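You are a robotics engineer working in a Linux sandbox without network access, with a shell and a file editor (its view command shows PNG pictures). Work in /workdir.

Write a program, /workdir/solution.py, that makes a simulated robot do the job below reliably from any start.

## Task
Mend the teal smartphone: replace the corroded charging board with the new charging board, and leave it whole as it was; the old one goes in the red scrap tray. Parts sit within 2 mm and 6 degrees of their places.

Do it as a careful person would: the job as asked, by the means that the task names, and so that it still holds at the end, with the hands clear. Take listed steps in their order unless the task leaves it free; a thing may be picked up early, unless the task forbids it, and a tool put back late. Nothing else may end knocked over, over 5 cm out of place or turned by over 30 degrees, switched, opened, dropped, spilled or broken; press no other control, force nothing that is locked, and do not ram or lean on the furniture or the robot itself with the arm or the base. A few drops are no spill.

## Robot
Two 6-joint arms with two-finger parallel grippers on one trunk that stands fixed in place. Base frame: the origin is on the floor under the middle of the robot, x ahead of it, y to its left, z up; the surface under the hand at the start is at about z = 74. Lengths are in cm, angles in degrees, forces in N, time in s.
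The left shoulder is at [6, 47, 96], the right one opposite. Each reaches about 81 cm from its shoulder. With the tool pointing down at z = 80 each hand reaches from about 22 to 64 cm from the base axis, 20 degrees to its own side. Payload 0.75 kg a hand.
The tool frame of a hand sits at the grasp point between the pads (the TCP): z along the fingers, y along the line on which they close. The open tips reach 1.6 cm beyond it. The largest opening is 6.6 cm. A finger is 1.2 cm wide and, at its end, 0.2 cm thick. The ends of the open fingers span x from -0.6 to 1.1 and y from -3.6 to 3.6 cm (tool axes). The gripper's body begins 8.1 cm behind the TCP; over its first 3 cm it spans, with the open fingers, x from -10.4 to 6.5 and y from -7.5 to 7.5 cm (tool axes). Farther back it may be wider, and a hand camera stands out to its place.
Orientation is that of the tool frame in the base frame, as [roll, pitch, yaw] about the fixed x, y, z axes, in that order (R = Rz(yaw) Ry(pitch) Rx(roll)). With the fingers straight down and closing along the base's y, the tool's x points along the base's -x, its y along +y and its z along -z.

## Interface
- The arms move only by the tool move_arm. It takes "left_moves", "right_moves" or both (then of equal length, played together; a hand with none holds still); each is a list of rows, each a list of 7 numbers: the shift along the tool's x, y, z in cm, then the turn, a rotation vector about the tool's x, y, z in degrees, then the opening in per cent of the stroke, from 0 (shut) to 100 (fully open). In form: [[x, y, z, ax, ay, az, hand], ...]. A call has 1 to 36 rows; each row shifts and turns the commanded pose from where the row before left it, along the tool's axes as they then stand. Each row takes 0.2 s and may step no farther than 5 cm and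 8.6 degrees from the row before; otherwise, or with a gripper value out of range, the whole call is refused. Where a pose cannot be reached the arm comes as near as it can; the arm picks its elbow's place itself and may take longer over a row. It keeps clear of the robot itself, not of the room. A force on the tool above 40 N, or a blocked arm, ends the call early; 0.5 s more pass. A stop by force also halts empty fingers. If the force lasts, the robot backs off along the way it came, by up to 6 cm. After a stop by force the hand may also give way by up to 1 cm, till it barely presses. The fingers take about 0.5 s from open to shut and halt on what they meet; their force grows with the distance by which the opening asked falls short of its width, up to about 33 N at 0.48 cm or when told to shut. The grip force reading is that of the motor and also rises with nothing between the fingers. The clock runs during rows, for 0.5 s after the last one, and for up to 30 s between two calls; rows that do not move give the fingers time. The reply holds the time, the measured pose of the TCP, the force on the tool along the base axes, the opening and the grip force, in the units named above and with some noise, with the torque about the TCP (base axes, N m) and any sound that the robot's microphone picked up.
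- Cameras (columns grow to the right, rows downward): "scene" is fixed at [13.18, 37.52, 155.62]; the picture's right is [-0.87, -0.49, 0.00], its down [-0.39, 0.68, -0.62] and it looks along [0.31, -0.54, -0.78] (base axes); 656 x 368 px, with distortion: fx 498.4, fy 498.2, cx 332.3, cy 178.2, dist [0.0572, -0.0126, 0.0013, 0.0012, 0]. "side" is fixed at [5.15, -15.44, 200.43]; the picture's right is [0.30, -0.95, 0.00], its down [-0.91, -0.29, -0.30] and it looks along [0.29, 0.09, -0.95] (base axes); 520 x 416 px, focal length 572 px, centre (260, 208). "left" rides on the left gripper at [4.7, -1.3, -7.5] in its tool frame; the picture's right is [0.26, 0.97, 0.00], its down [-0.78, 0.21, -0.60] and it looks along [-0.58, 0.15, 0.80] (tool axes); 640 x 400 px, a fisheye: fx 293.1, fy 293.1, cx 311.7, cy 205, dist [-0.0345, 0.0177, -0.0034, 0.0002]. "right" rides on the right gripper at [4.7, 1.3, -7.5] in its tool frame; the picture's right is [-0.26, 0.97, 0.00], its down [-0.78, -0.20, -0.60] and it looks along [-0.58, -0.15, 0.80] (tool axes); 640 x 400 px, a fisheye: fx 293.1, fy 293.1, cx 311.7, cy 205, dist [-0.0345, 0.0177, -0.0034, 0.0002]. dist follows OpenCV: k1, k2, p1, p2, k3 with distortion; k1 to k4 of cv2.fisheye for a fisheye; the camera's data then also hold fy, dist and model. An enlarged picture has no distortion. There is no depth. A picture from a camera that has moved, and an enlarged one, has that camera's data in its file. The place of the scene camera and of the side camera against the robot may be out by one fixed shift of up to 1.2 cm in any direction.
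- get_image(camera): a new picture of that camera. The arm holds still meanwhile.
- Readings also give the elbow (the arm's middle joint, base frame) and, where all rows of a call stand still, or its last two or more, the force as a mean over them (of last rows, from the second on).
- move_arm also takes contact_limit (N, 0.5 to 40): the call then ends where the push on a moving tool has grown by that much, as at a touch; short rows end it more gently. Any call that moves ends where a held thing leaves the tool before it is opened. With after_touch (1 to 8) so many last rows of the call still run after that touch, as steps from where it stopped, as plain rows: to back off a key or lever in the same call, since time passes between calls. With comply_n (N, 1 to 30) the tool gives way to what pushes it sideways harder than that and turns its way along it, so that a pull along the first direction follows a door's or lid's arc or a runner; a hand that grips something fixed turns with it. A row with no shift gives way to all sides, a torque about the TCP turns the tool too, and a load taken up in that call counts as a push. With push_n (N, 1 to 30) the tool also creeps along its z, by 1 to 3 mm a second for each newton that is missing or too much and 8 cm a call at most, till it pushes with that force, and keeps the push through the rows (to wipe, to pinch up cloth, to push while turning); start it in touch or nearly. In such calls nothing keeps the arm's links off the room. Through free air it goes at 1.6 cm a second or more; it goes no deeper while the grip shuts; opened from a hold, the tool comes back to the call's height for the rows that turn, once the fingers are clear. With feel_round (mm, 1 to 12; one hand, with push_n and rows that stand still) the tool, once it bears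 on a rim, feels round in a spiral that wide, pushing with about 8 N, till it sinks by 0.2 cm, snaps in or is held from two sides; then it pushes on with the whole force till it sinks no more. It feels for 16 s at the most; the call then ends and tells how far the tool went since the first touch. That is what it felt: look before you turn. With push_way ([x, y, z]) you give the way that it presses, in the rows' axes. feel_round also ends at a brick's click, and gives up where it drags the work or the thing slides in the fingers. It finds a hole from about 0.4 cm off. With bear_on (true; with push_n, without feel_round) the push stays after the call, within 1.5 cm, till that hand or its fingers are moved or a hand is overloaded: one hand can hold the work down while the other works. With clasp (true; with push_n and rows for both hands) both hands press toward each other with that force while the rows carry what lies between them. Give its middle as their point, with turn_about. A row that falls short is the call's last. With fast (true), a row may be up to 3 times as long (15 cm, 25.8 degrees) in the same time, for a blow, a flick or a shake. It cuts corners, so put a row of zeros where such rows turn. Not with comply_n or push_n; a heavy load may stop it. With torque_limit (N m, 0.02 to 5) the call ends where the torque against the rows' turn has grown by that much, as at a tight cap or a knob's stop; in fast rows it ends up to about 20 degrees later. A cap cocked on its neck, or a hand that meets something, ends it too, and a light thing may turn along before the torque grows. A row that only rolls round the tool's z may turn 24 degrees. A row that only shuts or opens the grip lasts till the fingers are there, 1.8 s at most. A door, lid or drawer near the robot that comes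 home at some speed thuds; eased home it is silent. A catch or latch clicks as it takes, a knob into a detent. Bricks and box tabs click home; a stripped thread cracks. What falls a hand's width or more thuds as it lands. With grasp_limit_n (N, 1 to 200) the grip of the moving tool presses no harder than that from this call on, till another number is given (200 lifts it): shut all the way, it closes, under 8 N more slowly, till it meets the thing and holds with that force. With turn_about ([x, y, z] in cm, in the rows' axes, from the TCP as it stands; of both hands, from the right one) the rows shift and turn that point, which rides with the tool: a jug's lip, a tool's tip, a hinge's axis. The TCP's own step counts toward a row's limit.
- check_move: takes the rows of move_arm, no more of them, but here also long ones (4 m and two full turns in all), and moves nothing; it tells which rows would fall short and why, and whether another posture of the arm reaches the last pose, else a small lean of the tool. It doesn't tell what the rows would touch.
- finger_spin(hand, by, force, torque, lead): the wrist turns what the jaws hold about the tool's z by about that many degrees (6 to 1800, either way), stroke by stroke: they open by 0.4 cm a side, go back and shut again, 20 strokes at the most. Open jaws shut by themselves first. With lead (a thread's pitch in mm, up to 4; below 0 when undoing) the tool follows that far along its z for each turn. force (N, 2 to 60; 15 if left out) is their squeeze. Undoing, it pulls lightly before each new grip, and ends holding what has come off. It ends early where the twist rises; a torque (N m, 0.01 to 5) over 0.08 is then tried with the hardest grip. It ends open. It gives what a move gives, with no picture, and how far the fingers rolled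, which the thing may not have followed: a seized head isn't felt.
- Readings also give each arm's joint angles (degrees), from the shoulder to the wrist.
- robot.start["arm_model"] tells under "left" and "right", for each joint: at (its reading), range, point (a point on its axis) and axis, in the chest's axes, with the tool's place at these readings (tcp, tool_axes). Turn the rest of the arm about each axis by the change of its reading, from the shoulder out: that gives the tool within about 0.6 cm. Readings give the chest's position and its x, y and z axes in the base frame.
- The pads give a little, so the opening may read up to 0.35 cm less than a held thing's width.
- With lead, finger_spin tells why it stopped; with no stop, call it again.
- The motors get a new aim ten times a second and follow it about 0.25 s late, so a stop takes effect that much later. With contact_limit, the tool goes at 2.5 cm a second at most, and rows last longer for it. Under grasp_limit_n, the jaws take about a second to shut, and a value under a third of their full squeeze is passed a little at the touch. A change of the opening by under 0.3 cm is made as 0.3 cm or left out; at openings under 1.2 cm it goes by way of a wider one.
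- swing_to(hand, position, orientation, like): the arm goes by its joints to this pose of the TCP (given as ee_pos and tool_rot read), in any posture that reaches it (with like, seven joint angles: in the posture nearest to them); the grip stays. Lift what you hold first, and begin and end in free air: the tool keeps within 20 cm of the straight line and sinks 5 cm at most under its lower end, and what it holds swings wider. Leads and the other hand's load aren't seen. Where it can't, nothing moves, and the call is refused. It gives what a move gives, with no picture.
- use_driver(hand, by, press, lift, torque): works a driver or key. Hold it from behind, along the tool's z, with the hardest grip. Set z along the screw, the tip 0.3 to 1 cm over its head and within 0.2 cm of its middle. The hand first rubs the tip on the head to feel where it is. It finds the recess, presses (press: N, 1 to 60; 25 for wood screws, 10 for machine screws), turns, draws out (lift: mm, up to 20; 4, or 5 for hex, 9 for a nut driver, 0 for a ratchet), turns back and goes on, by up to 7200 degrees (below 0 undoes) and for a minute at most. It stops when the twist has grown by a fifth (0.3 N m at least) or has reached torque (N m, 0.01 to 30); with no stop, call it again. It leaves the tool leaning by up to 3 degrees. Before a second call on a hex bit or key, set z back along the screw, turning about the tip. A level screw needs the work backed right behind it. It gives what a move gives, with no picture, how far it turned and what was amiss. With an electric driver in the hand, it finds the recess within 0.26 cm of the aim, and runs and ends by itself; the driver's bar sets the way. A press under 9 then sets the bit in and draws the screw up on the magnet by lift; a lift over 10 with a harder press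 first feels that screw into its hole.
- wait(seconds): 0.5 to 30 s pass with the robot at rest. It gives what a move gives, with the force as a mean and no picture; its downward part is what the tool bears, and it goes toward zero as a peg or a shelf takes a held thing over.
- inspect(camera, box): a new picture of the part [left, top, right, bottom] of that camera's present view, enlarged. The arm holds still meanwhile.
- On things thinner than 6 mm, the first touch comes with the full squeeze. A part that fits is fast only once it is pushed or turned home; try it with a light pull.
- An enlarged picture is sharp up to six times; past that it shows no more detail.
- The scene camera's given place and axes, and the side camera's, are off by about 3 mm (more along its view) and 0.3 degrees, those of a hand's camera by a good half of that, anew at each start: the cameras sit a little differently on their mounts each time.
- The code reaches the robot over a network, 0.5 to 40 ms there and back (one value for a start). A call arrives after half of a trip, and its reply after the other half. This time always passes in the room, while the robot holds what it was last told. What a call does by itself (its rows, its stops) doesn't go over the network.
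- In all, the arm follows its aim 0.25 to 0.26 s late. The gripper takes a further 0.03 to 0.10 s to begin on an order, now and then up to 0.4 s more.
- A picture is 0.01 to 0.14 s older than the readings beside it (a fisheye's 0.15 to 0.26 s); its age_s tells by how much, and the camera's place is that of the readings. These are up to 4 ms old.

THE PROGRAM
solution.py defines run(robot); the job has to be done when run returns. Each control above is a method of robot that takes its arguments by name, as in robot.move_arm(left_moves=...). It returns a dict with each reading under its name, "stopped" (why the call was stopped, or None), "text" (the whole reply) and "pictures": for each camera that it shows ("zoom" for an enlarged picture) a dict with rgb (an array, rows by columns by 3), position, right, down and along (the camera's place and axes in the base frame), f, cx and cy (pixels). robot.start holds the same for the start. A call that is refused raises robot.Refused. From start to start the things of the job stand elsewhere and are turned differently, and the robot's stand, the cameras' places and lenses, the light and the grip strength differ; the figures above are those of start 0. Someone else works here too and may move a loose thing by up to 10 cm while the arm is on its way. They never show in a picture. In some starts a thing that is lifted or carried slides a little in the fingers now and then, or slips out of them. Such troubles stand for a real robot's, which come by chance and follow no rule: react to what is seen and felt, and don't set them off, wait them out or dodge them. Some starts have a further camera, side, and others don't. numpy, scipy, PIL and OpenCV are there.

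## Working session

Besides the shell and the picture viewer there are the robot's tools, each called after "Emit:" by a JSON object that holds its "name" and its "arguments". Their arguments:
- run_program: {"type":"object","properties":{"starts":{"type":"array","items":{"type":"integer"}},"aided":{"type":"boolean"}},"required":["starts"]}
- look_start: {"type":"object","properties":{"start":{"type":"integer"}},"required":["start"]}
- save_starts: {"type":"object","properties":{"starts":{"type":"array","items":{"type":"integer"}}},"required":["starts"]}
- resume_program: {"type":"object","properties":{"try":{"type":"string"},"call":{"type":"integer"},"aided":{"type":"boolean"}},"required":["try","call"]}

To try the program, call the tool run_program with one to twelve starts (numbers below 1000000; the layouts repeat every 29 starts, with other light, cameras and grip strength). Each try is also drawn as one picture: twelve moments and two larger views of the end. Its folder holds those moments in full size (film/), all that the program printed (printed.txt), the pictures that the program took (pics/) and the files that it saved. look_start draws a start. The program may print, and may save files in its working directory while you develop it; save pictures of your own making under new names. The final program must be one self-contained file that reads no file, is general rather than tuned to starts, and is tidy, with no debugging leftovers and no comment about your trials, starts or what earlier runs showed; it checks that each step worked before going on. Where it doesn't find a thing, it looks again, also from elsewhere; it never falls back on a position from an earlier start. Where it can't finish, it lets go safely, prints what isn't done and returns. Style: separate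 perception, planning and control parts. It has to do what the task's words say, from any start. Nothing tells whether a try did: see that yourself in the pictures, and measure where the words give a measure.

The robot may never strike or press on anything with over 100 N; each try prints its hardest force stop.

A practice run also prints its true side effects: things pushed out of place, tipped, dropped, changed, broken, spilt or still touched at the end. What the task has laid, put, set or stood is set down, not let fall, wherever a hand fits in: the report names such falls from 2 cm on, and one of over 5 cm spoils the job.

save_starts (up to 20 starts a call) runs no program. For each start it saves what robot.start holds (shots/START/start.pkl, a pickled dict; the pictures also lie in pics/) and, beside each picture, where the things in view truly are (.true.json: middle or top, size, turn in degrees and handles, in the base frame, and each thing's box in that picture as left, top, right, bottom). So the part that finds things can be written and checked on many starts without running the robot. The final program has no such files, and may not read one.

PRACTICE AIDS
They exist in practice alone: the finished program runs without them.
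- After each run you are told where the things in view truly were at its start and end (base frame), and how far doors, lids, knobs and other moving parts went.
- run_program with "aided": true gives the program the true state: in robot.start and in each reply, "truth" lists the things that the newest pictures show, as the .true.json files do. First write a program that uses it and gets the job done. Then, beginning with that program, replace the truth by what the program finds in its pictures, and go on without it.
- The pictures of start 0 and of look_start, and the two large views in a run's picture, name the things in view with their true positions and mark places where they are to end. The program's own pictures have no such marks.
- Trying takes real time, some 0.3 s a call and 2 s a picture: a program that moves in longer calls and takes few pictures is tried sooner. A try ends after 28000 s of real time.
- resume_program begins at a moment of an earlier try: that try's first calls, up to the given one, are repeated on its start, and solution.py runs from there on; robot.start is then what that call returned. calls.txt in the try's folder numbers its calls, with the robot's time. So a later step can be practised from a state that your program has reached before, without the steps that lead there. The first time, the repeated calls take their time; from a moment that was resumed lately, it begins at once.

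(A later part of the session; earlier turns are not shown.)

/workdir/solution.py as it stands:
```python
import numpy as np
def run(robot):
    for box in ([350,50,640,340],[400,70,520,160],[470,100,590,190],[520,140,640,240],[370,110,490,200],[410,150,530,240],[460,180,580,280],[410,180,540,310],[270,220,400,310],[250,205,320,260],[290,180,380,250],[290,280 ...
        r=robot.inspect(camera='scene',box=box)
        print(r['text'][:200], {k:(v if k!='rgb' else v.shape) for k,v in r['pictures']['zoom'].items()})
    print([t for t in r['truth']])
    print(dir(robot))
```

Emit:
{"name": "run_program", "arguments": {"starts": [1], "aided": true}}

```text
start 1: the program ran to its end; ended at 0 s after 12 calls; force stops 0; side effects: none; picture: runs/003_start1/film.png
truly, at the start (base frame, cm): new charging board middle [38.0, 18.0, 75.3], turned -90.0 degrees; smartphone frame middle [43.8, 5.5, 76.0], turned -90.0 degrees; teal back cover middle [43.8, 5.5, 76.3], turned -90.0 degrees; scrap top [48.5, 19.5, 74.4], turned -90.0 degrees; red scrap tray middle [48.5, 19.5, 75.1], turned -90.0 degrees; display module middle [40.5, -21.2, 75.3], turned -90.0 degrees; smartphone leaflet middle [71.0, 5.8, 87.3], turned -89.0 degrees; earpiece capsule middle [40.5, -27.3, 75.3], turned -90.0 degrees; round loudspeaker middle [51.0, -21.2, 75.4], turned -90.0 degrees
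truly, at the end (base frame, cm): new charging board middle [38.0, 18.0, 75.3], turned -90.0 degrees; smartphone frame middle [43.8, 5.5, 76.0], turned -90.0 degrees; teal back cover middle [43.8, 5.5, 76.3], turned -90.0 degrees; scrap top [48.5, 19.5, 74.4], turned -90.0 degrees; red scrap tray middle [48.5, 19.5, 75.1], turned -90.0 degrees; display module middle [40.5, -21.2, 75.3], turned -90.0 degrees; smartphone leaflet middle [71.0, 5.8, 87.3], turned -89.0 degrees; earpiece capsule middle [40.5, -27.3, 75.3], turned -90.0 degrees; round loudspeaker middle [51.0, -21.2, 75.4], turned -90.0 degrees
rray([ 22.63, -53.95, 133.22]), 'right': array([ 0.9407, -0.3392,  0.    ]), 'down': array([-0.1808, -0.5015, -0.846 ]), 'along': array([ 0.2869,  0.7959, -0.5331]), 'f': 3387.0, 'cx': 649.0, 'cy': -181.9, 'age_s': 0.049, 'rgb': (373, 656, 3)}
5.33 times; it has an f, cx and cy of its own {'position': array([ 22.63, -53.95, 133.22]), 'right': array([ 0.9407, -0.3392,  0.    ]), 'down': array([-0.1808, -0.5015, -0.846 ]), 'along': array([ 0.2869,  0.7959, -0.5331]), 'f': 2658.4, 'cx': 313.6, 'cy': -9.7, 'age_s': 0.069, 'rgb': (373, 656, 3)}
4.12 times; it has an f, cx and cy of its own {'position': array([ 22.63, -53.95, 133.22]), 'right': array([ 0.9407, -0.3392,  0.    ]), 'down': array([-0.1808, -0.5015, -0.846 ]), 'along': array([ 0.2869,  0.7959, -0.5331]), 'f': 2055.5, 'cx': 174.0, 'cy': -405.2, 'age_s': 0.079, 'rgb': (373, 656, 3)}
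[{'name': 'new charging board', 'centre': [38.0, 18.0, 75.3], 'size': [5.0, 1.8, 0.5], 'yaw': -90.0, 'tilt': 0, 'foot_top_z': [75.1, 75.6]}, {'name': 'smartphone frame', 'centre': [43.8, 5.5, 76.0], 'size': [5.8, 12.6, 1.1], 'yaw': -90.0, 'tilt': 0, 'foot_top_z': [75.4, 76.5]}, {'name': 'teal back cover', 'centre': [43.8, 5.5, 76.3], 'size': [5.8, 12.6, 1.0], 'yaw': -90.0, 'tilt': 0, 'foot_top_z': [75.9, 76.8]}, {'name': 'scrap', 'top': [48.5, 19.5, 74.4], 'size': [11.9, 8.4], 'yaw': -90.0}, {'name': 'red scrap tray', 'centre': [48.5, 19.5, 75.1], 'size': [12.5, 9.0, 2.2], 'yaw': -90.0, 'tilt': 0, 'foot_top_z': [74.0, 76.2]}, {'name': 'display module', 'centre': [40.5, -21.2, 75.3], 'size': [4.0, 5.0, 0.4], 'yaw': -90.0, 'tilt': 0, 'foot_top_z': [75.1, 75.5]}, {'name': 'smartphone leaflet', 'centre': [71.0, 5.8, 87.3], 'size': [42.0, 19.3, 26.5], 'yaw': -89.0, 'tilt': 0, 'foot_top_z': [74.0, 100.5]}, {'name': 'earpiece capsule', 'centre': [40.5, -27.3, 75.3], 'size': [1.8, 0.9, 0.4], 'yaw': -90.0, 'tilt': 0, 'foot_top_z': [75.1, 75.5]}, {'name': 'round loudspeaker', 'centre': [51.0, -21.2, 75.4], 'size': [2.0, 2.0, 0.5], 'yaw': -90.0, 'tilt': 0, 'foot_top_z': [75.1, 75.6]}]
['Refused', '__class__', '__delattr__', '__dict__', '__dir__', '__doc__', '__eq__', '__firstlineno__', '__format__', '__ge__', '__getattr__', '__getattribute__', '__getstate__', '__gt__', '__hash__', '__init__', '__init_subclass__', '__le__', '__lt__', '__module__', '__ne__', '__new__', '__reduce__', '__reduce_ex__', '__repr__', '__setattr__', '__sizeof__', '__static_attributes__', '__str__', '__subclasshook__', '__weakref__', '_answer', '_n', 'start']
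```

```bash
cd /workdir; ls -R runs/003_start1 | head -70; cat runs/003_start1/calls.txt; python3 - <<'E'
import cv2,glob,numpy as np
fs=sorted(glob.glob('runs/003_start1/pics/*zoom.png'))
print(fs)
ims=[cv2.imread(f) for f in fs]
print([i.shape for i in ims])
def pad(i):
    o=np.zeros((660,660,3),np.uint8); o[:i.shape[0],:i.shape[1]]=i; return o[:380]
ims=[pad(i) for i in ims]
cv2.imwrite('view/a.png',np.vstack([np.hstack(ims[i*3:i*3+3]) for i in range(4)]))
E
```

```text
runs/003_start1:
calls.txt
film
film.png
pics
printed.txt
solution.py

runs/003_start1/film:
00_0s.png
01_0s.png
02_0s.png
03_0s.png
04_0s.png
05_0s.png
06_0s.png
07_0s.png
08_0s.png
09_0s.png
10_0s.png
11_0s.png

runs/003_start1/pics:
000_left.json
000_left.png
000_right.json
000_right.png
000_scene.json
000_scene.png
000_side.json
000_side.png
001_zoom.json
001_zoom.png
002_zoom.json
002_zoom.png
003_zoom.json
003_zoom.png
004_zoom.json
004_zoom.png
005_zoom.json
005_zoom.png
006_zoom.json
006_zoom.png
007_zoom.json
007_zoom.png
008_zoom.json
008_zoom.png
009_zoom.json
009_zoom.png
010_zoom.json
010_zoom.png
011_zoom.json
011_zoom.png
012_zoom.json
012_zoom.png
1 0.0 s inspect
2 0.1 s inspect
3 0.1 s inspect
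4 0.1 s inspect
5 0.1 s inspect
6 0.1 s inspect
7 0.1 s inspect
8 0.1 s inspect
9 0.1 s inspect
10 0.1 s inspect
11 0.1 s inspect
12 0.1 s inspect
['runs/003_start1/pics/001_zoom.png', 'runs/003_start1/pics/002_zoom.png', 'runs/003_start1/pics/003_zoom.png', 'runs/003_start1/pics/004_zoom.png', 'runs/003_start1/pics/005_zoom.png', 'runs/003_start1/pics/006_zoom.png', 'runs/003_start1/pics/007_zoom.png', 'runs/003_start1/pics/008_zoom.png', 'runs/003_start1/pics/009_zoom.png', 'runs/003_start1/pics/010_zoom.png', 'runs/003_start1/pics/011_zoom.png', 'runs/003_start1/pics/012_zoom.png']
[(373, 656, 3), (373, 656, 3), (373, 656, 3), (373, 656, 3), (373, 656, 3), (373, 656, 3), (373, 656, 3), (373, 656, 3), (373, 656, 3), (373, 656, 3), (373, 656, 3), (373, 656, 3)]
```

View /workdir/view/a.png

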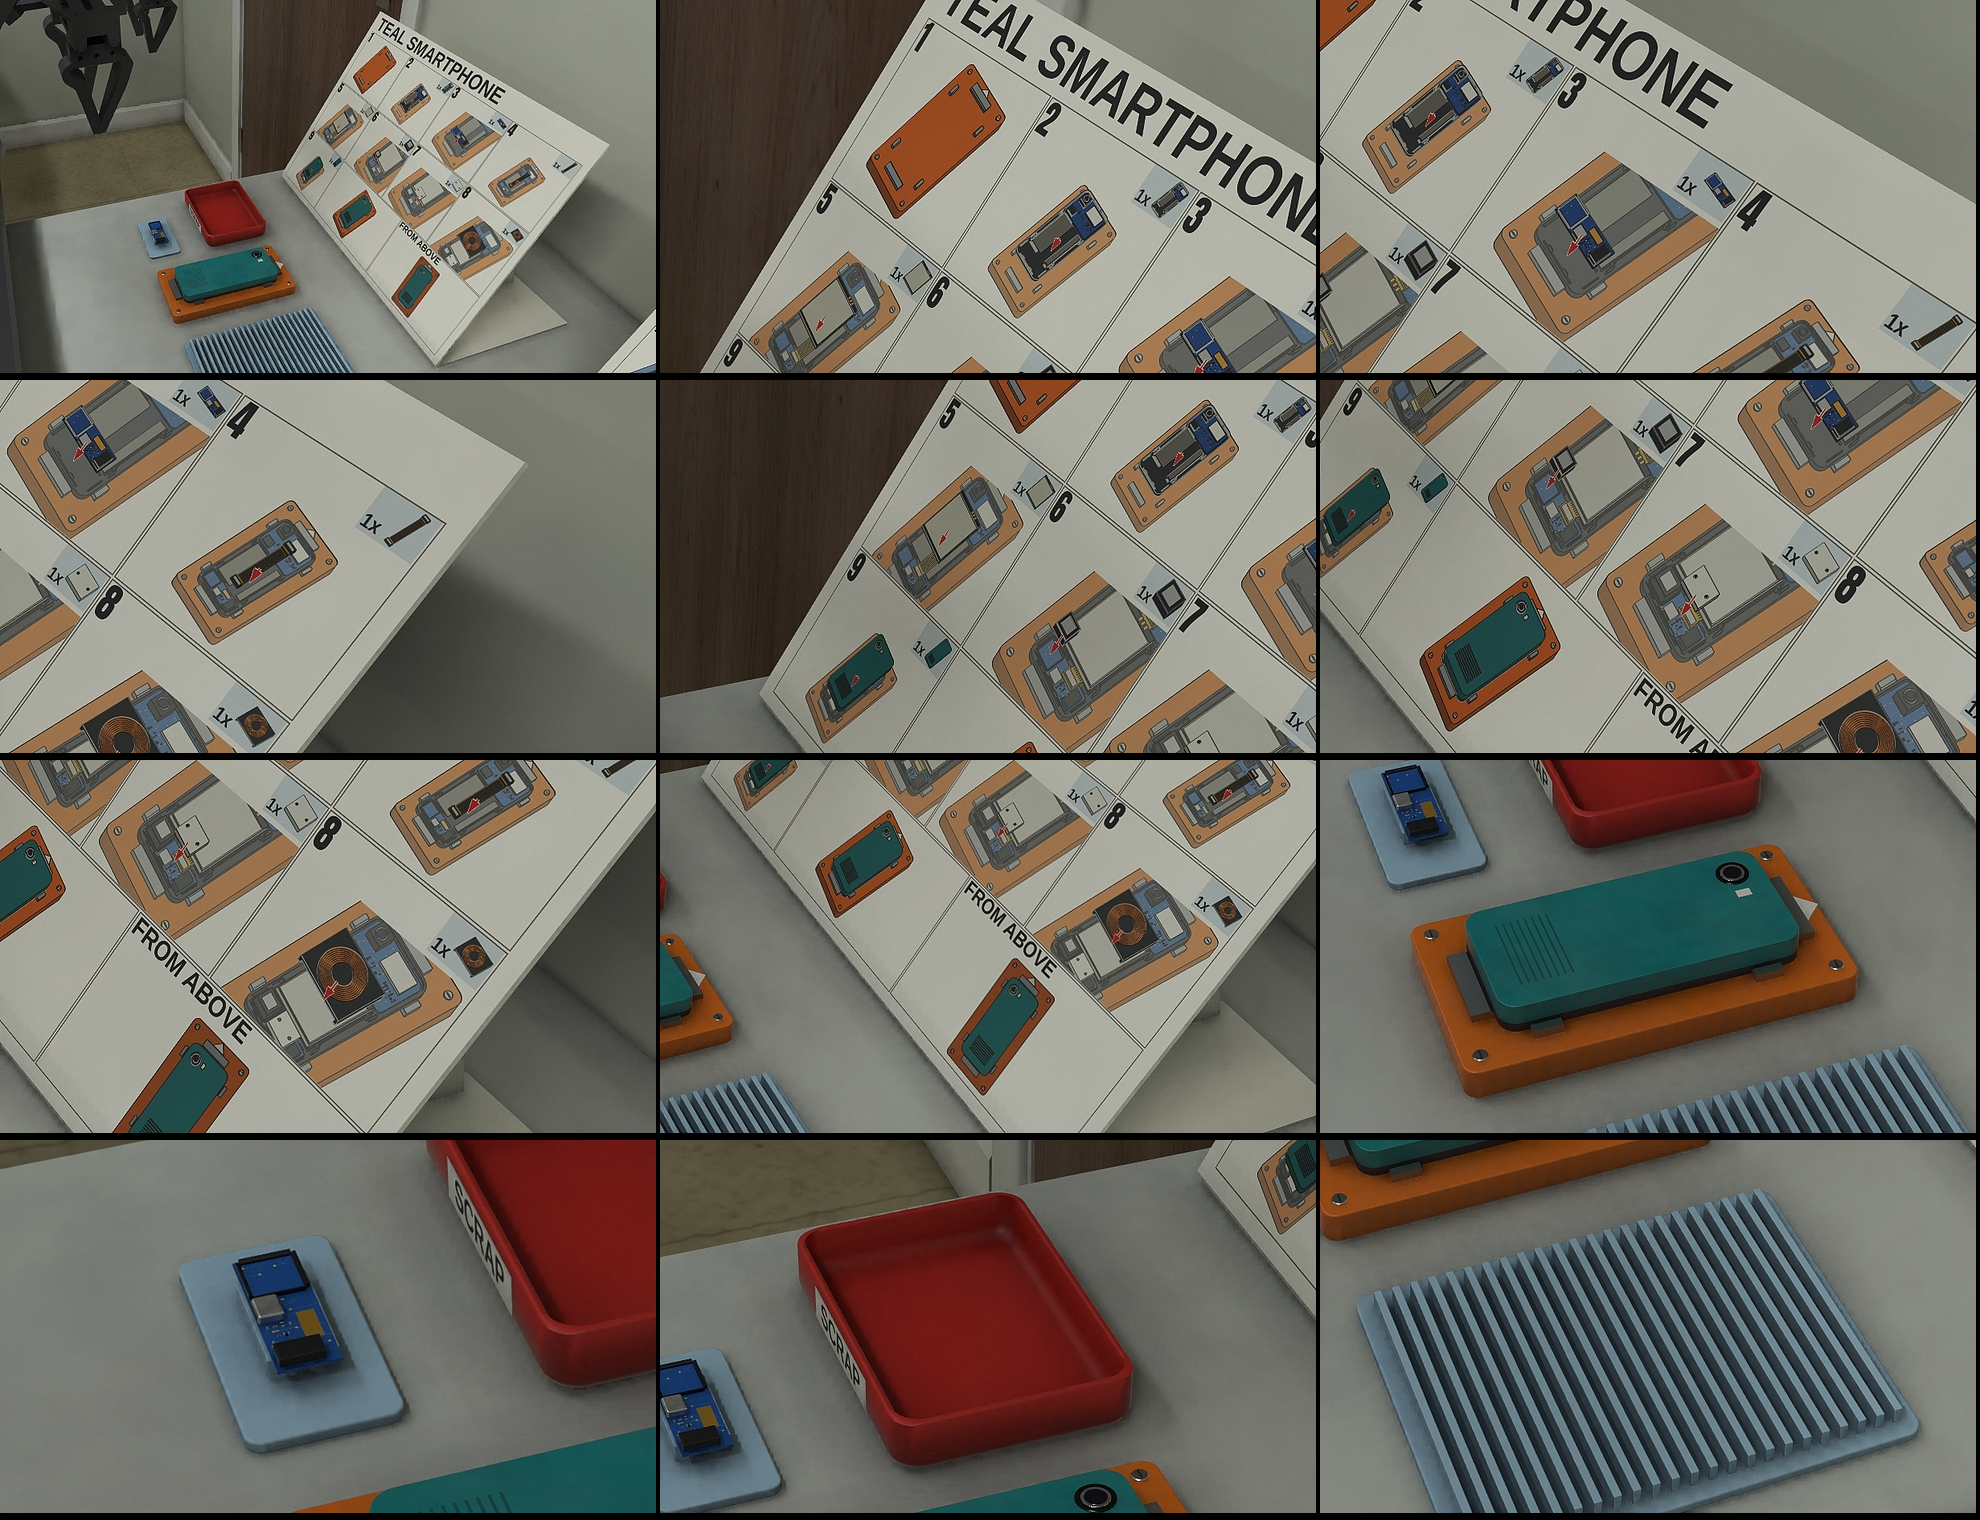

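```bash
cd /workdir; cat > tools/lib0.py <<'E'
import numpy as np, cv2, json, time
from scipy.spatial.transform import Rotation as Rot
np.set_printoptions(precision=3,suppress=True,linewidth=200)
def rpy(r): return Rot.from_euler('xyz',r,degrees=True).as_matrix()
def down(yaw=0,pitch=0,roll=0):
    return Rot.from_euler('z',yaw,degrees=True).as_matrix()@Rot.from_euler('y',pitch,degrees=True).as_matrix()@Rot.from_euler('x',roll,degrees=True).as_matrix()@np.diag([-1.,1,-1])
class Arm:
    def __init__(s,robot,side):
        s.r=robot; s.side=side; s.last=robot.start
        s.p=np.array(robot.start[side+'_ee_pos']); s.R=rpy(robot.start[side+'_tool_rot']); s.g=100
    def pos(s): return np.array(s.last[s.side+'_ee_pos'])
    def rot(s): return rpy(s.last[s.side+'_tool_rot'])
    def rows(s,p,R,g,step=3,ang=7,hold=0):
        p=np.array(p,float); rv=Rot.from_matrix(s.R.T@R).as_rotvec(degrees=True)
        n=int(max(1,np.ceil(np.linalg.norm(p-s.p)/step),np.ceil(np.linalg.norm(rv)/ang)))
        rows=[];d=(p-s.p)/n;Rc=s.R
        for i in range(n):
            rows.append([*map(float,Rc.T@d),*map(float,rv/n),g]); Rc=Rc@Rot.from_rotvec(rv/n,degrees=True).as_matrix()
        rows+=[[0,0,0,0,0,0,g]]*hold
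        return rows
    def go(s,p=None,R=None,g=None,step=3,ang=7,hold=0,**kw):
        p=s.p if p is None else np.array(p,float); R=s.R if R is None else R; g=s.g if g is None else g
        rows=s.rows(p,R,g,step,ang,hold)
        for k in range(0,len(rows),36):
            s.last=s.r.move_arm(**{s.side+'_moves':rows[k:k+36]},**kw)
        s.p,s.R,s.g=p,R,g
        s.show()
        return s.last
    def show(s):
        l=s.last;a=s.side
        print(a,'t',l['time_s'],'cmd',s.p,'err',s.pos()-s.p,'rerr',Rot.from_matrix(s.rot()@s.R.T).as_rotvec(degrees=True),'F',l[a+'_force'],'gap',l[a+'_finger_gap'],l[a+'_grip_force'],l['stopped'])
E
cat tools/lib0.py > solution.py; cat >> solution.py <<'E'
def run(robot):
    L=Arm(robot,'left');R=Arm(robot,'right')
    r=R.go([38,5,95],down(0,-25))
    print(r['text']); print(r.keys()); print(r['pictures'].keys())
    robot.get_image(camera='right')
    R.go([45,5,100],down(0,-25))
    r=robot.get_image(camera='right')
    print(r['text']); print(r.keys()); print(r['pictures'].keys())
    for box in ([200,100,440,250],[200,20,440,170],[100,100,340,250],[300,100,540,250]):
        r=robot.inspect(camera='right',box=box)
        print(r['text'][:200], {k:(v if k!='rgb' else v.shape) for k,v in r['pictures']['zoom'].items()})
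    R.go([43.8,5.5,85],down(0))
    robot.get_image(camera='right')
    R.go([43.8,5.5,80],down(0))
    robot.get_image(camera='right')
    for i in range(3): R.go()
    for i in range(10): R.go(R.p+[0.1,0,0])
    for i in range(10): R.go(R.p+[-0.1,0,0])
    for i in range(10): R.go(R.p+[0,0.1,0])
    for i in range(10): R.go(R.p+[0,-0.1,0])
    for i in range(10): R.go(R.p+[0,0,0.1])
    for i in range(10): R.go(R.p+[0,0,-0.1])
E
```

```text
(no output)
```

Emit:
{"name": "run_program", "arguments": {"starts": [1], "aided": true}}

```text
start 1: the program ran to its end; ended at 50 s after 75 calls; force stops 0; side effects: none; picture: runs/004_start1/film.png
truly, at the start (base frame, cm): new charging board middle [38.0, 18.0, 75.3], turned -90.0 degrees; smartphone frame middle [43.8, 5.5, 76.0], turned -90.0 degrees; teal back cover middle [43.8, 5.5, 76.3], turned -90.0 degrees; scrap top [48.5, 19.5, 74.4], turned -90.0 degrees; red scrap tray middle [48.5, 19.5, 75.1], turned -90.0 degrees; display module middle [40.5, -21.2, 75.3], turned -90.0 degrees; smartphone leaflet middle [71.0, 5.8, 87.3], turned -89.0 degrees; earpiece capsule middle [40.5, -27.3, 75.3], turned -90.0 degrees; round loudspeaker middle [51.0, -21.2, 75.4], turned -90.0 degrees
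truly, at the end (base frame, cm): new charging board middle [38.0, 18.0, 75.3], turned -90.0 degrees; smartphone frame middle [43.8, 5.5, 76.0], turned -90.0 degrees; teal back cover middle [43.8, 5.5, 76.3], turned -90.0 degrees; scrap top [48.5, 19.5, 74.4], turned -90.0 degrees; red scrap tray middle [48.5, 19.5, 75.1], turned -90.0 degrees; display module middle [40.5, -21.2, 75.3], turned -90.0 degrees; round loudspeaker middle [51.0, -21.2, 75.4], turned -90.0 degrees; smartphone leaflet middle [71.0, 5.8, 87.3], turned -89.0 degrees; earpiece capsule middle [40.5, -27.3, 75.3], turned -90.0 degrees; grey chassis middle [53.0, -29.0, 75.7], turned -90.0 degrees; white torch lamp middle [40.5, -32.0, 75.4], turned -90.0 degrees; rubber keypad middle [40.5, -38.0, 75.4], turned -90.0 degrees
-4.7  -1.16  0.7 ] rerr [ -1.643 -10.008   0.45 ] F [8.5, 15.1, -6.7] gap 6.59 0.1 None
right t 37.3 cmd [43.8  5.5 80.2] err [-4.7  -1.16  0.64] rerr [ -1.643 -10.008   0.45 ] F [7.7, 15.3, -6.4] gap 6.59 0.1 None
right t 38.0 cmd [43.8  5.5 80.3] err [-4.7  -1.21  0.59] rerr [-1.744 -9.908  0.443] F [4.4, 5.0, -8.2] gap 6.59 0.0 None
right t 38.7 cmd [43.8  5.5 80.4] err [-4.69 -1.17  0.63] rerr [ -1.652 -10.007   0.35 ] F [8.5, 15.5, -6.7] gap 6.59 0.0 None
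right t 39.5 cmd [43.8  5.5 80.5] err [-4.72 -1.22  0.58] rerr [-1.752 -9.907  0.343] F [5.7, 12.1, -7.4] gap 6.59 0.0 None
right t 40.2 cmd [43.8  5.5 80.6] err [-4.72 -1.22  0.77] rerr [ -1.652 -10.007   0.35 ] F [18.3, 31.5, -5.0] gap 6.59 0.2 None
right t 41.0 cmd [43.8  5.5 80.7] err [-4.72 -1.21  0.74] rerr [ -1.652 -10.007   0.35 ] F [1.3, -0.3, -7.5] gap 6.59 0.0 None
right t 41.9 cmd [43.8  5.5 80.8] err [-4.72 -1.24  0.77] rerr [ -1.652 -10.007   0.35 ] F [2.0, 4.7, -7.6] gap 6.59 0.0 None
right t 42.6 cmd [43.8  5.5 80.9] err [-4.68 -1.17  0.96] rerr [ -1.461 -10.105   0.267] F [-2.1, -5.7, -7.1] gap 6.59 0.1 None
right t 43.3 cmd [43.8  5.5 81. ] err [-4.65 -1.12  1.06] rerr [ -1.37  -10.203   0.175] F [-3.4, -6.9, -7.9] gap 6.59 0.1 None
right t 44.0 cmd [43.8  5.5 80.9] err [-4.65 -1.11  1.19] rerr [ -1.37  -10.203   0.175] F [5.4, 10.3, -3.6] gap 6.59 0.1 None
right t 44.7 cmd [43.8  5.5 80.8] err [-4.64 -1.1   1.31] rerr [ -1.37  -10.203   0.175] F [6.8, 11.2, -2.7] gap 6.59 0.1 None
right t 45.4 cmd [43.8  5.5 80.7] err [-4.64 -1.11  1.43] rerr [ -1.27  -10.203   0.183] F [6.8, 11.1, -2.3] gap 6.59 0.1 None
right t 46.1 cmd [43.8  5.5 80.6] err [-4.64 -1.1   1.55] rerr [ -1.27  -10.203   0.183] F [3.1, 6.3, -1.5] gap 6.59 0.0 None
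right t 46.8 cmd [43.8  5.5 80.5] err [-4.62 -1.06  1.67] rerr [ -1.17  -10.303   0.191] F [8.4, 15.0, -1.2] gap 6.59 0.1 None
right t 47.5 cmd [43.8  5.5 80.4] err [-4.63 -1.07  1.52] rerr [ -1.17  -10.303   0.191] F [15.1, 26.3, -1.6] gap 6.59 0.1 None
right t 48.3 cmd [43.8  5.5 80.3] err [-4.62 -1.06  1.65] rerr [ -1.17  -10.303   0.191] F [-5.8, -8.8, -3.6] gap 6.59 0.1 None
right t 49.0 cmd [43.8  5.5 80.2] err [-4.64 -1.04  1.8 ] rerr [ -1.07  -10.403   0.199] F [-5.7, -7.6, -2.6] gap 6.59 0.0 None
right t 49.7 cmd [43.8  5.5 80.1] err [-4.53 -0.9   2.15] rerr [ -0.68  -10.601   0.135] F [-9.3, -15.3, -1.5] gap 6.59 0.0 None
right t 50.5 cmd [43.8  5.5 80. ] err [-4.55 -0.91  2.03] rerr [ -0.67  -10.602   0.234] F [10.9, 19.8, 0.0] gap 6.59 0.2 None
```

```bash
cd /workdir; head -70 runs/004_start1/printed.txt | cut -c1-260; ls runs/004_start1/pics | head -50
```

```text
right t 1.9 cmd [38.  5. 95.] err [-0.21 -0.16  0.48] rerr [ 0.   0.3 -0.1] F [1.9, 4.0, 3.4] gap 6.59 0.1 None
time_s: 1.9
left_ee_pos: [41.3, 31.03, 100.13]
left_tool_rot: [179.8, -0.6, 179.9]
left_force: [-1.7, 1.0, -1.7]
left_ft_torque: [-0.15, -0.2, 0.01]
left_finger_gap: 6.59
left_grip_force: 0.0
left_joint angles: [24.3, 6.6, 0.0, 92.9, 0.0, 81.1, 24.2]
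left_elbow: [14.59, 43.1, 125.11]
right_ee_pos: [37.79, 4.84, 95.48]
right_tool_rot: [180.0, 24.7, 179.9]
right_force: [1.9, 4.0, 3.4]
right_ft_torque: [-0.34, 0.32, -0.17]
right_finger_gap: 6.59
right_grip_force: 0.1
right_joint angles: [65.7, 51.2, 0.0, 32.1, -22.5, 86.3, 65.2]
right_elbow: [17.21, -22.3, 110.11]
right joints allow a turn about the tool's z of: [110.0, -240.0]
chest position: [0.01, 0.01, 96.01]
chest axes: [[1.0, 0.0, 0.0], [0.0, 1.0, 0.0], [0.0, 0.0, 1.0]]
dict_keys(['stopped', 'text', 'time_s', 'left_ee_pos', 'left_tool_rot', 'left_force', 'left_ft_torque', 'left_finger_gap', 'left_grip_force', 'left_joint angles', 'left_elbow', 'right_ee_pos', 'right_tool_rot', 'right_force', 'right_ft_torque', 'right_finger_g
dict_keys([])
right t 2.7 cmd [ 45.   5. 100.] err [-5.66  0.07 -3.36] rerr [ 0.362 -0.3    0.07 ] F [-6.5, -14.3, -1.3] gap 6.59 0.1 None
taken
dict_keys(['stopped', 'text', 'taken', 'truth', 'pictures'])
dict_keys(['right'])
2.37 times; it has an f, cx and cy of its own {'position': array([ 31.77,   6.36, 101.35]), 'right': array([0.231, 0.966, 0.116]), 'down': array([ 0.448, -0.211,  0.869]), 'along': array([ 0.864, -0.148, -0.481]), 'f': 694.6, 'cx': 294.6, 'cy': 403.3, 'age_s':
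2.09 times; it has an f, cx and cy of its own {'position': array([ 31.77,   6.36, 101.35]), 'right': array([0.231, 0.966, 0.116]), 'down': array([ 0.448, -0.211,  0.869]), 'along': array([ 0.864, -0.148, -0.481]), 'f': 613.2, 'cx': 294.1, 'cy': 605.9, 'age_s':
2.06 times; it has an f, cx and cy of its own {'position': array([ 31.77,   6.36, 101.36]), 'right': array([0.231, 0.966, 0.116]), 'down': array([ 0.447, -0.211,  0.869]), 'along': array([ 0.864, -0.148, -0.481]), 'f': 603.3, 'cx': 578.4, 'cy': 404.9, 'age_s':
1.94 times; it has an f, cx and cy of its own {'position': array([ 31.77,   6.36, 101.36]), 'right': array([0.231, 0.966, 0.116]), 'down': array([ 0.447, -0.211,  0.869]), 'along': array([ 0.864, -0.148, -0.481]), 'f': 569.2, 'cx': 23.6, 'cy': 404.1, 'age_s': 
right t 4.1 cmd [43.8  5.5 85. ] err [-5.22 -0.31  3.1 ] rerr [  0.399 -11.4     0.04 ] F [-7.5, -11.4, 1.7] gap 6.59 0.0 None
right t 5.0 cmd [43.8  5.5 80. ] err [-4.11 -0.21  3.61] rerr [  0.309 -11.3     0.129] F [-2.3, -4.0, 4.6] gap 6.59 0.1 None
right t 5.7 cmd [43.8  5.5 80. ] err [-4.1  -0.19  3.56] rerr [  0.309 -11.3     0.129] F [-2.8, -4.0, 3.6] gap 6.59 0.1 None
right t 6.4 cmd [43.8  5.5 80. ] err [-4.1  -0.19  3.54] rerr [  0.309 -11.3     0.129] F [-2.4, -4.0, 4.6] gap 6.59 0.0 None
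right t 7.4 cmd [43.8  5.5 80. ] err [-4.16 -0.34  2.84] rerr [ -0.071 -11.1     0.289] F [2.7, 7.5, 1.7] gap 6.59 0.0 None
right t 8.1 cmd [43.9  5.5 80. ] err [-4.07 -0.19  3.36] rerr [  0.399 -11.4     0.04 ] F [-8.8, -14.5, 1.3] gap 6.59 0.0 None
right t 8.8 cmd [44.   5.5 80. ] err [-4.14 -0.21  3.36] rerr [  0.399 -11.4     0.04 ] F [-5.7, -11.3, 1.9] gap 6.59 0.1 None
right t 9.6 cmd [44.1  5.5 80. ] err [-4.23 -0.24  3.34] rerr [  0.399 -11.4     0.04 ] F [-6.3, -8.9, 2.3] gap 6.59 0.1 None
right t 10.3 cmd [44.2  5.5 80. ] err [-4.31 -0.58  2.48] rerr [ -0.489 -10.8     0.053] F [2.7, 5.3, -0.3] gap 6.59 0.0 None
right t 11.0 cmd [44.3  5.5 80. ] err [-4.3  -0.61  2.56] rerr [ -0.389 -10.9     0.062] F [-6.0, -12.2, -1.2] gap 6.59 0.0 None
right t 11.7 cmd [44.4  5.5 80. ] err [-4.2  -0.43  3.47] rerr [  0.399 -11.4     0.04 ] F [-8.1, -13.5, 1.8] gap 6.59 0.0 None
right t 12.4 cmd [44.5  5.5 80. ] err [-4.29 -0.43  3.48] rerr [  0.399 -11.4     0.04 ] F [-8.0, -12.7, 1.9] gap 6.59 0.1 None
right t 13.1 cmd [44.6  5.5 80. ] err [-4.36 -0.39  3.46] rerr [  0.399 -11.4     0.04 ] F [-6.2, -9.9, 2.2] gap 6.59 0.1 None
right t 13.8 cmd [44.7  5.5 80. ] err [-4.43 -0.44  3.43] rerr [  0.399 -11.3     0.039] F [-5.7, -9.4, 2.4] gap 6.59 0.0 None
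right t 14.5 cmd [44.8  5.5 80. ] err [-4.37 -0.51  3.44] rerr [  0.399 -11.3     0.039] F [-4.3, -6.4, 1.9] gap 6.59 0.0 None
right t 15.2 cmd [44.7  5.5 80. ] err [-4.25 -0.52  3.5 ] rerr [  0.399 -11.4     0.04 ] F [-5.3, -8.6, 2.3] gap 6.59 0.1 None
right t 16.0 cmd [44.6  5.5 80. ] err [-4.13 -0.5   3.51] rerr [  0.488 -11.4    -0.05 ] F [0.4, 1.2, 3.5] gap 6.59 0.1 None
right t 16.7 cmd [44.5  5.5 80. ] err [-4.14 -0.69  2.91] rerr [ -0.19 -11.     0.08] F [3.3, 3.4, 2.1] gap 6.59 0.1 None
right t 17.4 cmd [44.4  5.5 80. ] err [-4.2  -0.86  2.16] rerr [ -0.879 -10.601   0.116] F [5.3, 8.2, -1.7] gap 6.59 0.2 None
right t 18.1 cmd [44.3  5.5 80. ] err [-4.35 -1.12  0.83] rerr [ -1.869 -10.004   0.133] F [13.3, 21.3, -5.7] gap 6.59 0.0 None
right t 18.8 cmd [44.2  5.5 80. ] err [-4.37 -1.03  0.87] rerr [ -1.769 -10.004   0.142] F [9.8, 14.5, -5.8] gap 6.59 0.1 None
right t 19.5 cmd [44.1  5.5 80. ] err [-4.32 -1.08  0.8 ] rerr [ -1.769 -10.004   0.142] F [14.6, 23.9, -5.6] gap 6.59 0.1 None
right t 20.2 cmd [44.   5.5 80. ] err [-4.23 -1.07  0.83] rerr [ -1.769 -10.004   0.142] F [15.9, 24.0, -5.2] gap 6.59 0.0 None
right t 20.9 cmd [43.9  5.5 80. ] err [-4.29 -1.06  0.74] rerr [ -1.769 -10.004   0.142] F [16.0, 26.7, -4.2] gap 6.59 0.0 None
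right t 21.6 cmd [43.8  5.5 80. ] err [-4.24 -1.02  0.75] rerr [ -1.761 -10.005   0.242] F [3.3, 4.4, -6.3] gap 6.59 0.1 None
right t 22.4 cmd [43.8  5.6 80. ] err [-4.28 -1.03  0.88] rerr [ -1.561 -10.105   0.258] F [-1.6, -4.7, -6.6] gap 6.59 0.1 None
right t 23.1 cmd [43.8  5.7 80. ] err [-4.2  -0.85  1.64] rerr [ -0.879 -10.501   0.117] F [-5.9, -10.9, -3.3] gap 6.59 0.1 None
right t 23.8 cmd [43.8  5.8 80. ] err [-4.13 -0.57  2.83] rerr [  0.1  -11.1    0.01] F [-8.2, -15.2, 0.4] gap 6.59 0.0 None
right t 24.5 cmd [43.8  5.9 80. ] err [-4.09 -0.53  3.38] rerr [  0.479 -11.301  -0.15 ] F [-7.1, -12.8, 2.1] gap 6.59 0.1 None
right t 25.2 cmd [43.8  6.  80. ] err [-4.13 -0.57  3.25] rerr [  0.479 -11.301  -0.15 ] F [-5.4, -10.2, 2.3] gap 6.59 0.1 None
right t 25.9 cmd [43.8  6.1 80. ] err [-4.18 -0.65  3.2 ] rerr [  0.379 -11.201  -0.16 ] F [-4.8, -10.3, 1.8] gap 6.59 0.0 None
right t 26.6 cmd [43.8  6.2 80. ] err [-4.18 -0.75  3.2 ] rerr [  0.379 -11.201  -0.16 ] F [-5.5, -10.7, 2.5] gap 6.59 0.0 None
right t 27.3 cmd [43.8  6.3 80. ] err [-4.24 -0.76  3.34] rerr [  0.578 -11.301  -0.14 ] F [-4.2, -7.9, 2.7] gap 6.59 0.1 None
right t 28.1 cmd [43.8  6.4 80. ] err [-4.24 -0.85  3.35] rerr [  0.568 -11.301  -0.24 ] F [-2.7, -6.0, 2.9] gap 6.59 0.0 None
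right t 28.8 cmd [43.8  6.5 80. ] err [-4.25 -0.94  3.35] rerr [  0.568 -11.301  -0.24 ] F [-3.0, -5.3, 2.3] gap 6.59 0.1 None
right t 29.5 cmd [43.8  6.4 80. ] err [-4.25 -0.84  3.35] rerr [  0.568 -11.301  -0.24 ] F [-3.1, -4.9, 3.3] gap 6.59 0.0 None
right t 30.2 cmd [43.8  6.3 80. ] err [-4.25 -0.73  3.35] rerr [  0.578 -11.301  -0.14 ] F [-1.8, -4.2, 3.6] gap 6.59 0.2 None
right t 30.9 cmd [43.8  6.2 80. ] err [-4.27 -0.66  3.34] rerr [  0.578 -11.301  -0.14 ] F [-1.7, -3.9, 2.0] gap 6.59 0.1 None
right t 31.6 cmd [43.8  6.1 80. ] err [-4.39 -0.79  2.64] rerr [ -0.299 -10.8    -0.028] F [1.5, 3.6, 0.7] gap 6.59 0.1 None
000_left.json
000_left.png
000_right.json
000_right.png
000_scene.json
000_scene.png
000_side.json
000_side.png
002_right.json
002_right.png
004_right.json
004_right.png
005_zoom.json
005_zoom.png
006_zoom.json
006_zoom.png
007_zoom.json
007_zoom.png
008_zoom.json
008_zoom.png
010_right.json
010_right.png
012_right.json
012_right.png
```

View /workdir/runs/004_start1/film.png

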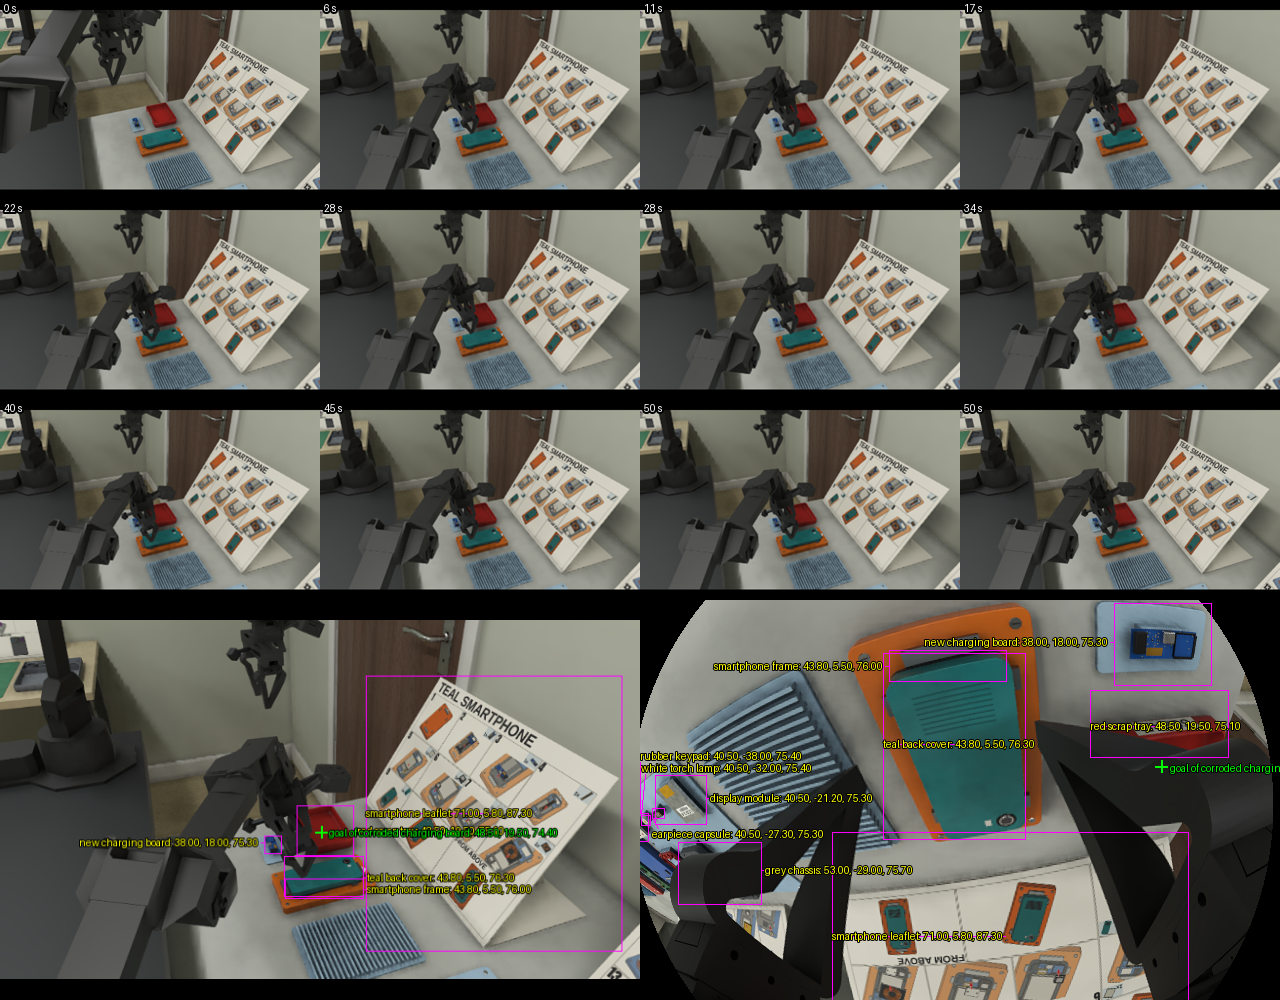

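```bash
cd /workdir; cat tools/lib0.py > solution.py; cat >> solution.py <<'E'
def run(robot):
    L=Arm(robot,'left');R=Arm(robot,'right')
    R.go([44,-14.5,95],down(0,-20))
    r=robot.get_image(camera='right')
    for box in ([200,200,440,400],[320,220,480,320],[160,220,320,320],[240,300,400,400]):
        r=robot.inspect(camera='right',box=box)
    R.go([48.8,-14.5,85],down(0))
    robot.get_image(camera='right')
    R.go([48.8,-14.5,80],down(0))
    robot.get_image(camera='right')
    R.go(g=30,hold=3)
    robot.get_image(camera='right')
    R.go(g=0,hold=3)
    robot.get_image(camera='right')
    robot.inspect(camera='right',box=[240,100,400,200])
    for i in range(3): R.go()
    for i in range(10): R.go(R.p+[0.1,0,0])
    for i in range(10): R.go(R.p+[-0.1,0,0])
    for i in range(10): R.go(R.p+[0,0.1,0])
    for i in range(10): R.go(R.p+[0,-0.1,0])
    for i in range(10): R.go(R.p+[0,0,0.1])
    for i in range(10): R.go(R.p+[0,0,-0.1])
E
```

```text
(no output)
```

Emit:
{"name": "run_program", "arguments": {"starts": [8], "aided": true}}

```text
start 8: the program ran to its end; ended at 52 s after 78 calls; force stops 0; side effects: none; picture: runs/005_start8/film.png
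truly, at the start (base frame, cm): new charging board middle [43.0, -2.0, 75.3], turned -90.0 degrees; smartphone frame middle [48.8, -14.5, 76.0], turned -90.0 degrees; teal back cover middle [48.8, -14.5, 76.3], turned -90.0 degrees; scrap top [53.5, -0.5, 74.4], turned -90.0 degrees; display module middle [45.5, -41.2, 75.3], turned -90.0 degrees; round loudspeaker middle [56.0, -41.2, 75.4], turned -90.0 degrees; earpiece capsule middle [45.5, -47.3, 75.3], turned -90.0 degrees; white torch lamp middle [45.5, -52.0, 75.4], turned -90.0 degrees; grey chassis middle [58.0, -49.0, 75.7], turned -90.0 degrees; rubber keypad middle [45.5, -58.0, 75.4], turned -90.0 degrees; front housing middle [58.0, -58.0, 75.6], turned -90.0 degrees; smartphone leaflet middle [72.3, -15.0, 87.3], turned -93.0 degrees; red scrap tray middle [53.5, -0.5, 75.1], turned -90.0 degrees
truly, at the end (base frame, cm): new charging board middle [43.0, -2.0, 75.3], turned -90.0 degrees; smartphone frame middle [48.8, -14.5, 76.0], turned -90.0 degrees; teal back cover middle [48.8, -14.5, 76.3], turned -90.0 degrees; scrap top [53.5, -0.5, 74.4], turned -90.0 degrees; red scrap tray middle [53.5, -0.5, 75.1], turned -90.0 degrees; smartphone leaflet middle [72.3, -15.0, 87.3], turned -93.0 degrees; display module middle [45.5, -41.2, 75.3], turned -90.0 degrees; round loudspeaker middle [56.0, -41.2, 75.4], turned -90.0 degrees; earpiece capsule middle [45.5, -47.3, 75.3], turned -90.0 degrees; grey chassis middle [58.0, -49.0, 75.7], turned -90.0 degrees; white torch lamp middle [45.5, -52.0, 75.4], turned -90.0 degrees; rubber keypad middle [45.5, -58.0, 75.4], turned -90.0 degrees; front housing middle [58.0, -58.0, 75.6], turned -90.0 degrees
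 err [-0.24 -0.18 -1.2 ] rerr [-1.199  0.701 -0.093] F [16.3, 14.3, -3.2] gap 0.0 25.5 None
right t 39.5 cmd [ 48.8 -14.5  80.2] err [-0.2  -0.23 -1.3 ] rerr [-1.199  0.701 -0.093] F [10.6, 8.9, -5.2] gap 0.0 25.8 None
right t 40.3 cmd [ 48.8 -14.5  80.3] err [-0.22 -0.25 -1.39] rerr [-1.199  0.801 -0.092] F [6.2, 5.3, -6.0] gap 0.0 25.7 None
right t 41.0 cmd [ 48.8 -14.5  80.4] err [-0.24 -0.27 -1.47] rerr [-1.299  0.801 -0.091] F [8.5, 7.5, -5.7] gap 0.0 25.3 None
right t 41.7 cmd [ 48.8 -14.5  80.5] err [-0.24 -0.27 -1.55] rerr [-1.299  0.801 -0.091] F [7.5, 7.3, -6.8] gap 0.0 26.3 None
right t 42.4 cmd [ 48.8 -14.5  80.6] err [-0.28 -0.31 -1.65] rerr [-1.399  1.001 -0.088] F [8.0, 5.6, -6.8] gap 0.0 25.3 None
right t 43.1 cmd [ 48.8 -14.5  80.7] err [-0.35 -0.36 -1.71] rerr [-1.499  1.101 -0.086] F [3.2, 2.1, -7.9] gap 0.0 26.4 None
right t 43.8 cmd [ 48.8 -14.5  80.8] err [-0.34 -0.35 -1.79] rerr [-1.499  1.101 -0.086] F [11.0, 9.4, -6.2] gap 0.0 25.7 None
right t 44.5 cmd [ 48.8 -14.5  80.9] err [-0.39 -0.4  -1.86] rerr [-1.599  1.301 -0.082] F [-0.7, 0.0, -7.8] gap 0.0 25.8 None
right t 45.2 cmd [ 48.8 -14.5  81. ] err [-0.42 -0.44 -1.92] rerr [-1.699  1.401 -0.079] F [-3.0, -2.5, -8.2] gap 0.0 25.4 None
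right t 45.9 cmd [ 48.8 -14.5  80.9] err [-0.4  -0.43 -1.78] rerr [-1.699  1.401 -0.079] F [4.7, 3.6, -6.4] gap 0.0 26.4 None
right t 46.6 cmd [ 48.8 -14.5  80.8] err [-0.38 -0.43 -1.65] rerr [-1.699  1.301 -0.081] F [3.8, 3.1, -5.1] gap 0.0 26.2 None
right t 47.3 cmd [ 48.8 -14.5  80.7] err [-0.36 -0.43 -1.52] rerr [-1.599  1.301 -0.082] F [-1.4, 0.0, -5.1] gap 0.0 25.9 None
right t 48.0 cmd [ 48.8 -14.5  80.6] err [-0.28 -0.36 -1.39] rerr [-1.499  1.101 -0.086] F [9.2, 5.7, -3.8] gap 0.0 25.7 None
right t 48.7 cmd [ 48.8 -14.5  80.5] err [-0.27 -0.35 -1.27] rerr [-1.499  1.101 -0.086] F [-1.1, -0.8, -3.0] gap 0.0 26.1 None
right t 49.4 cmd [ 48.8 -14.5  80.4] err [-0.21 -0.32 -1.17] rerr [-1.299  0.901 -0.09 ] F [8.6, 6.4, -2.7] gap 0.0 25.4 None
right t 50.1 cmd [ 48.8 -14.5  80.3] err [-0.21 -0.32 -1.05] rerr [-1.299  0.901 -0.09 ] F [-1.3, -1.2, -3.1] gap 0.0 25.8 None
right t 50.8 cmd [ 48.8 -14.5  80.2] err [-0.19 -0.3  -0.94] rerr [-1.299  0.801 -0.091] F [-1.3, -1.5, -1.5] gap 0.0 26.2 None
right t 51.5 cmd [ 48.8 -14.5  80.1] err [-0.14 -0.25 -0.81] rerr [-1.199  0.701 -0.093] F [-0.3, -0.2, -2.1] gap 0.0 25.8 None
right t 52.2 cmd [ 48.8 -14.5  80. ] err [-0.09 -0.21 -0.7 ] rerr [-1.099  0.601 -0.094] F [3.1, 3.2, -2.1] gap 0.0 25.8 None
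```

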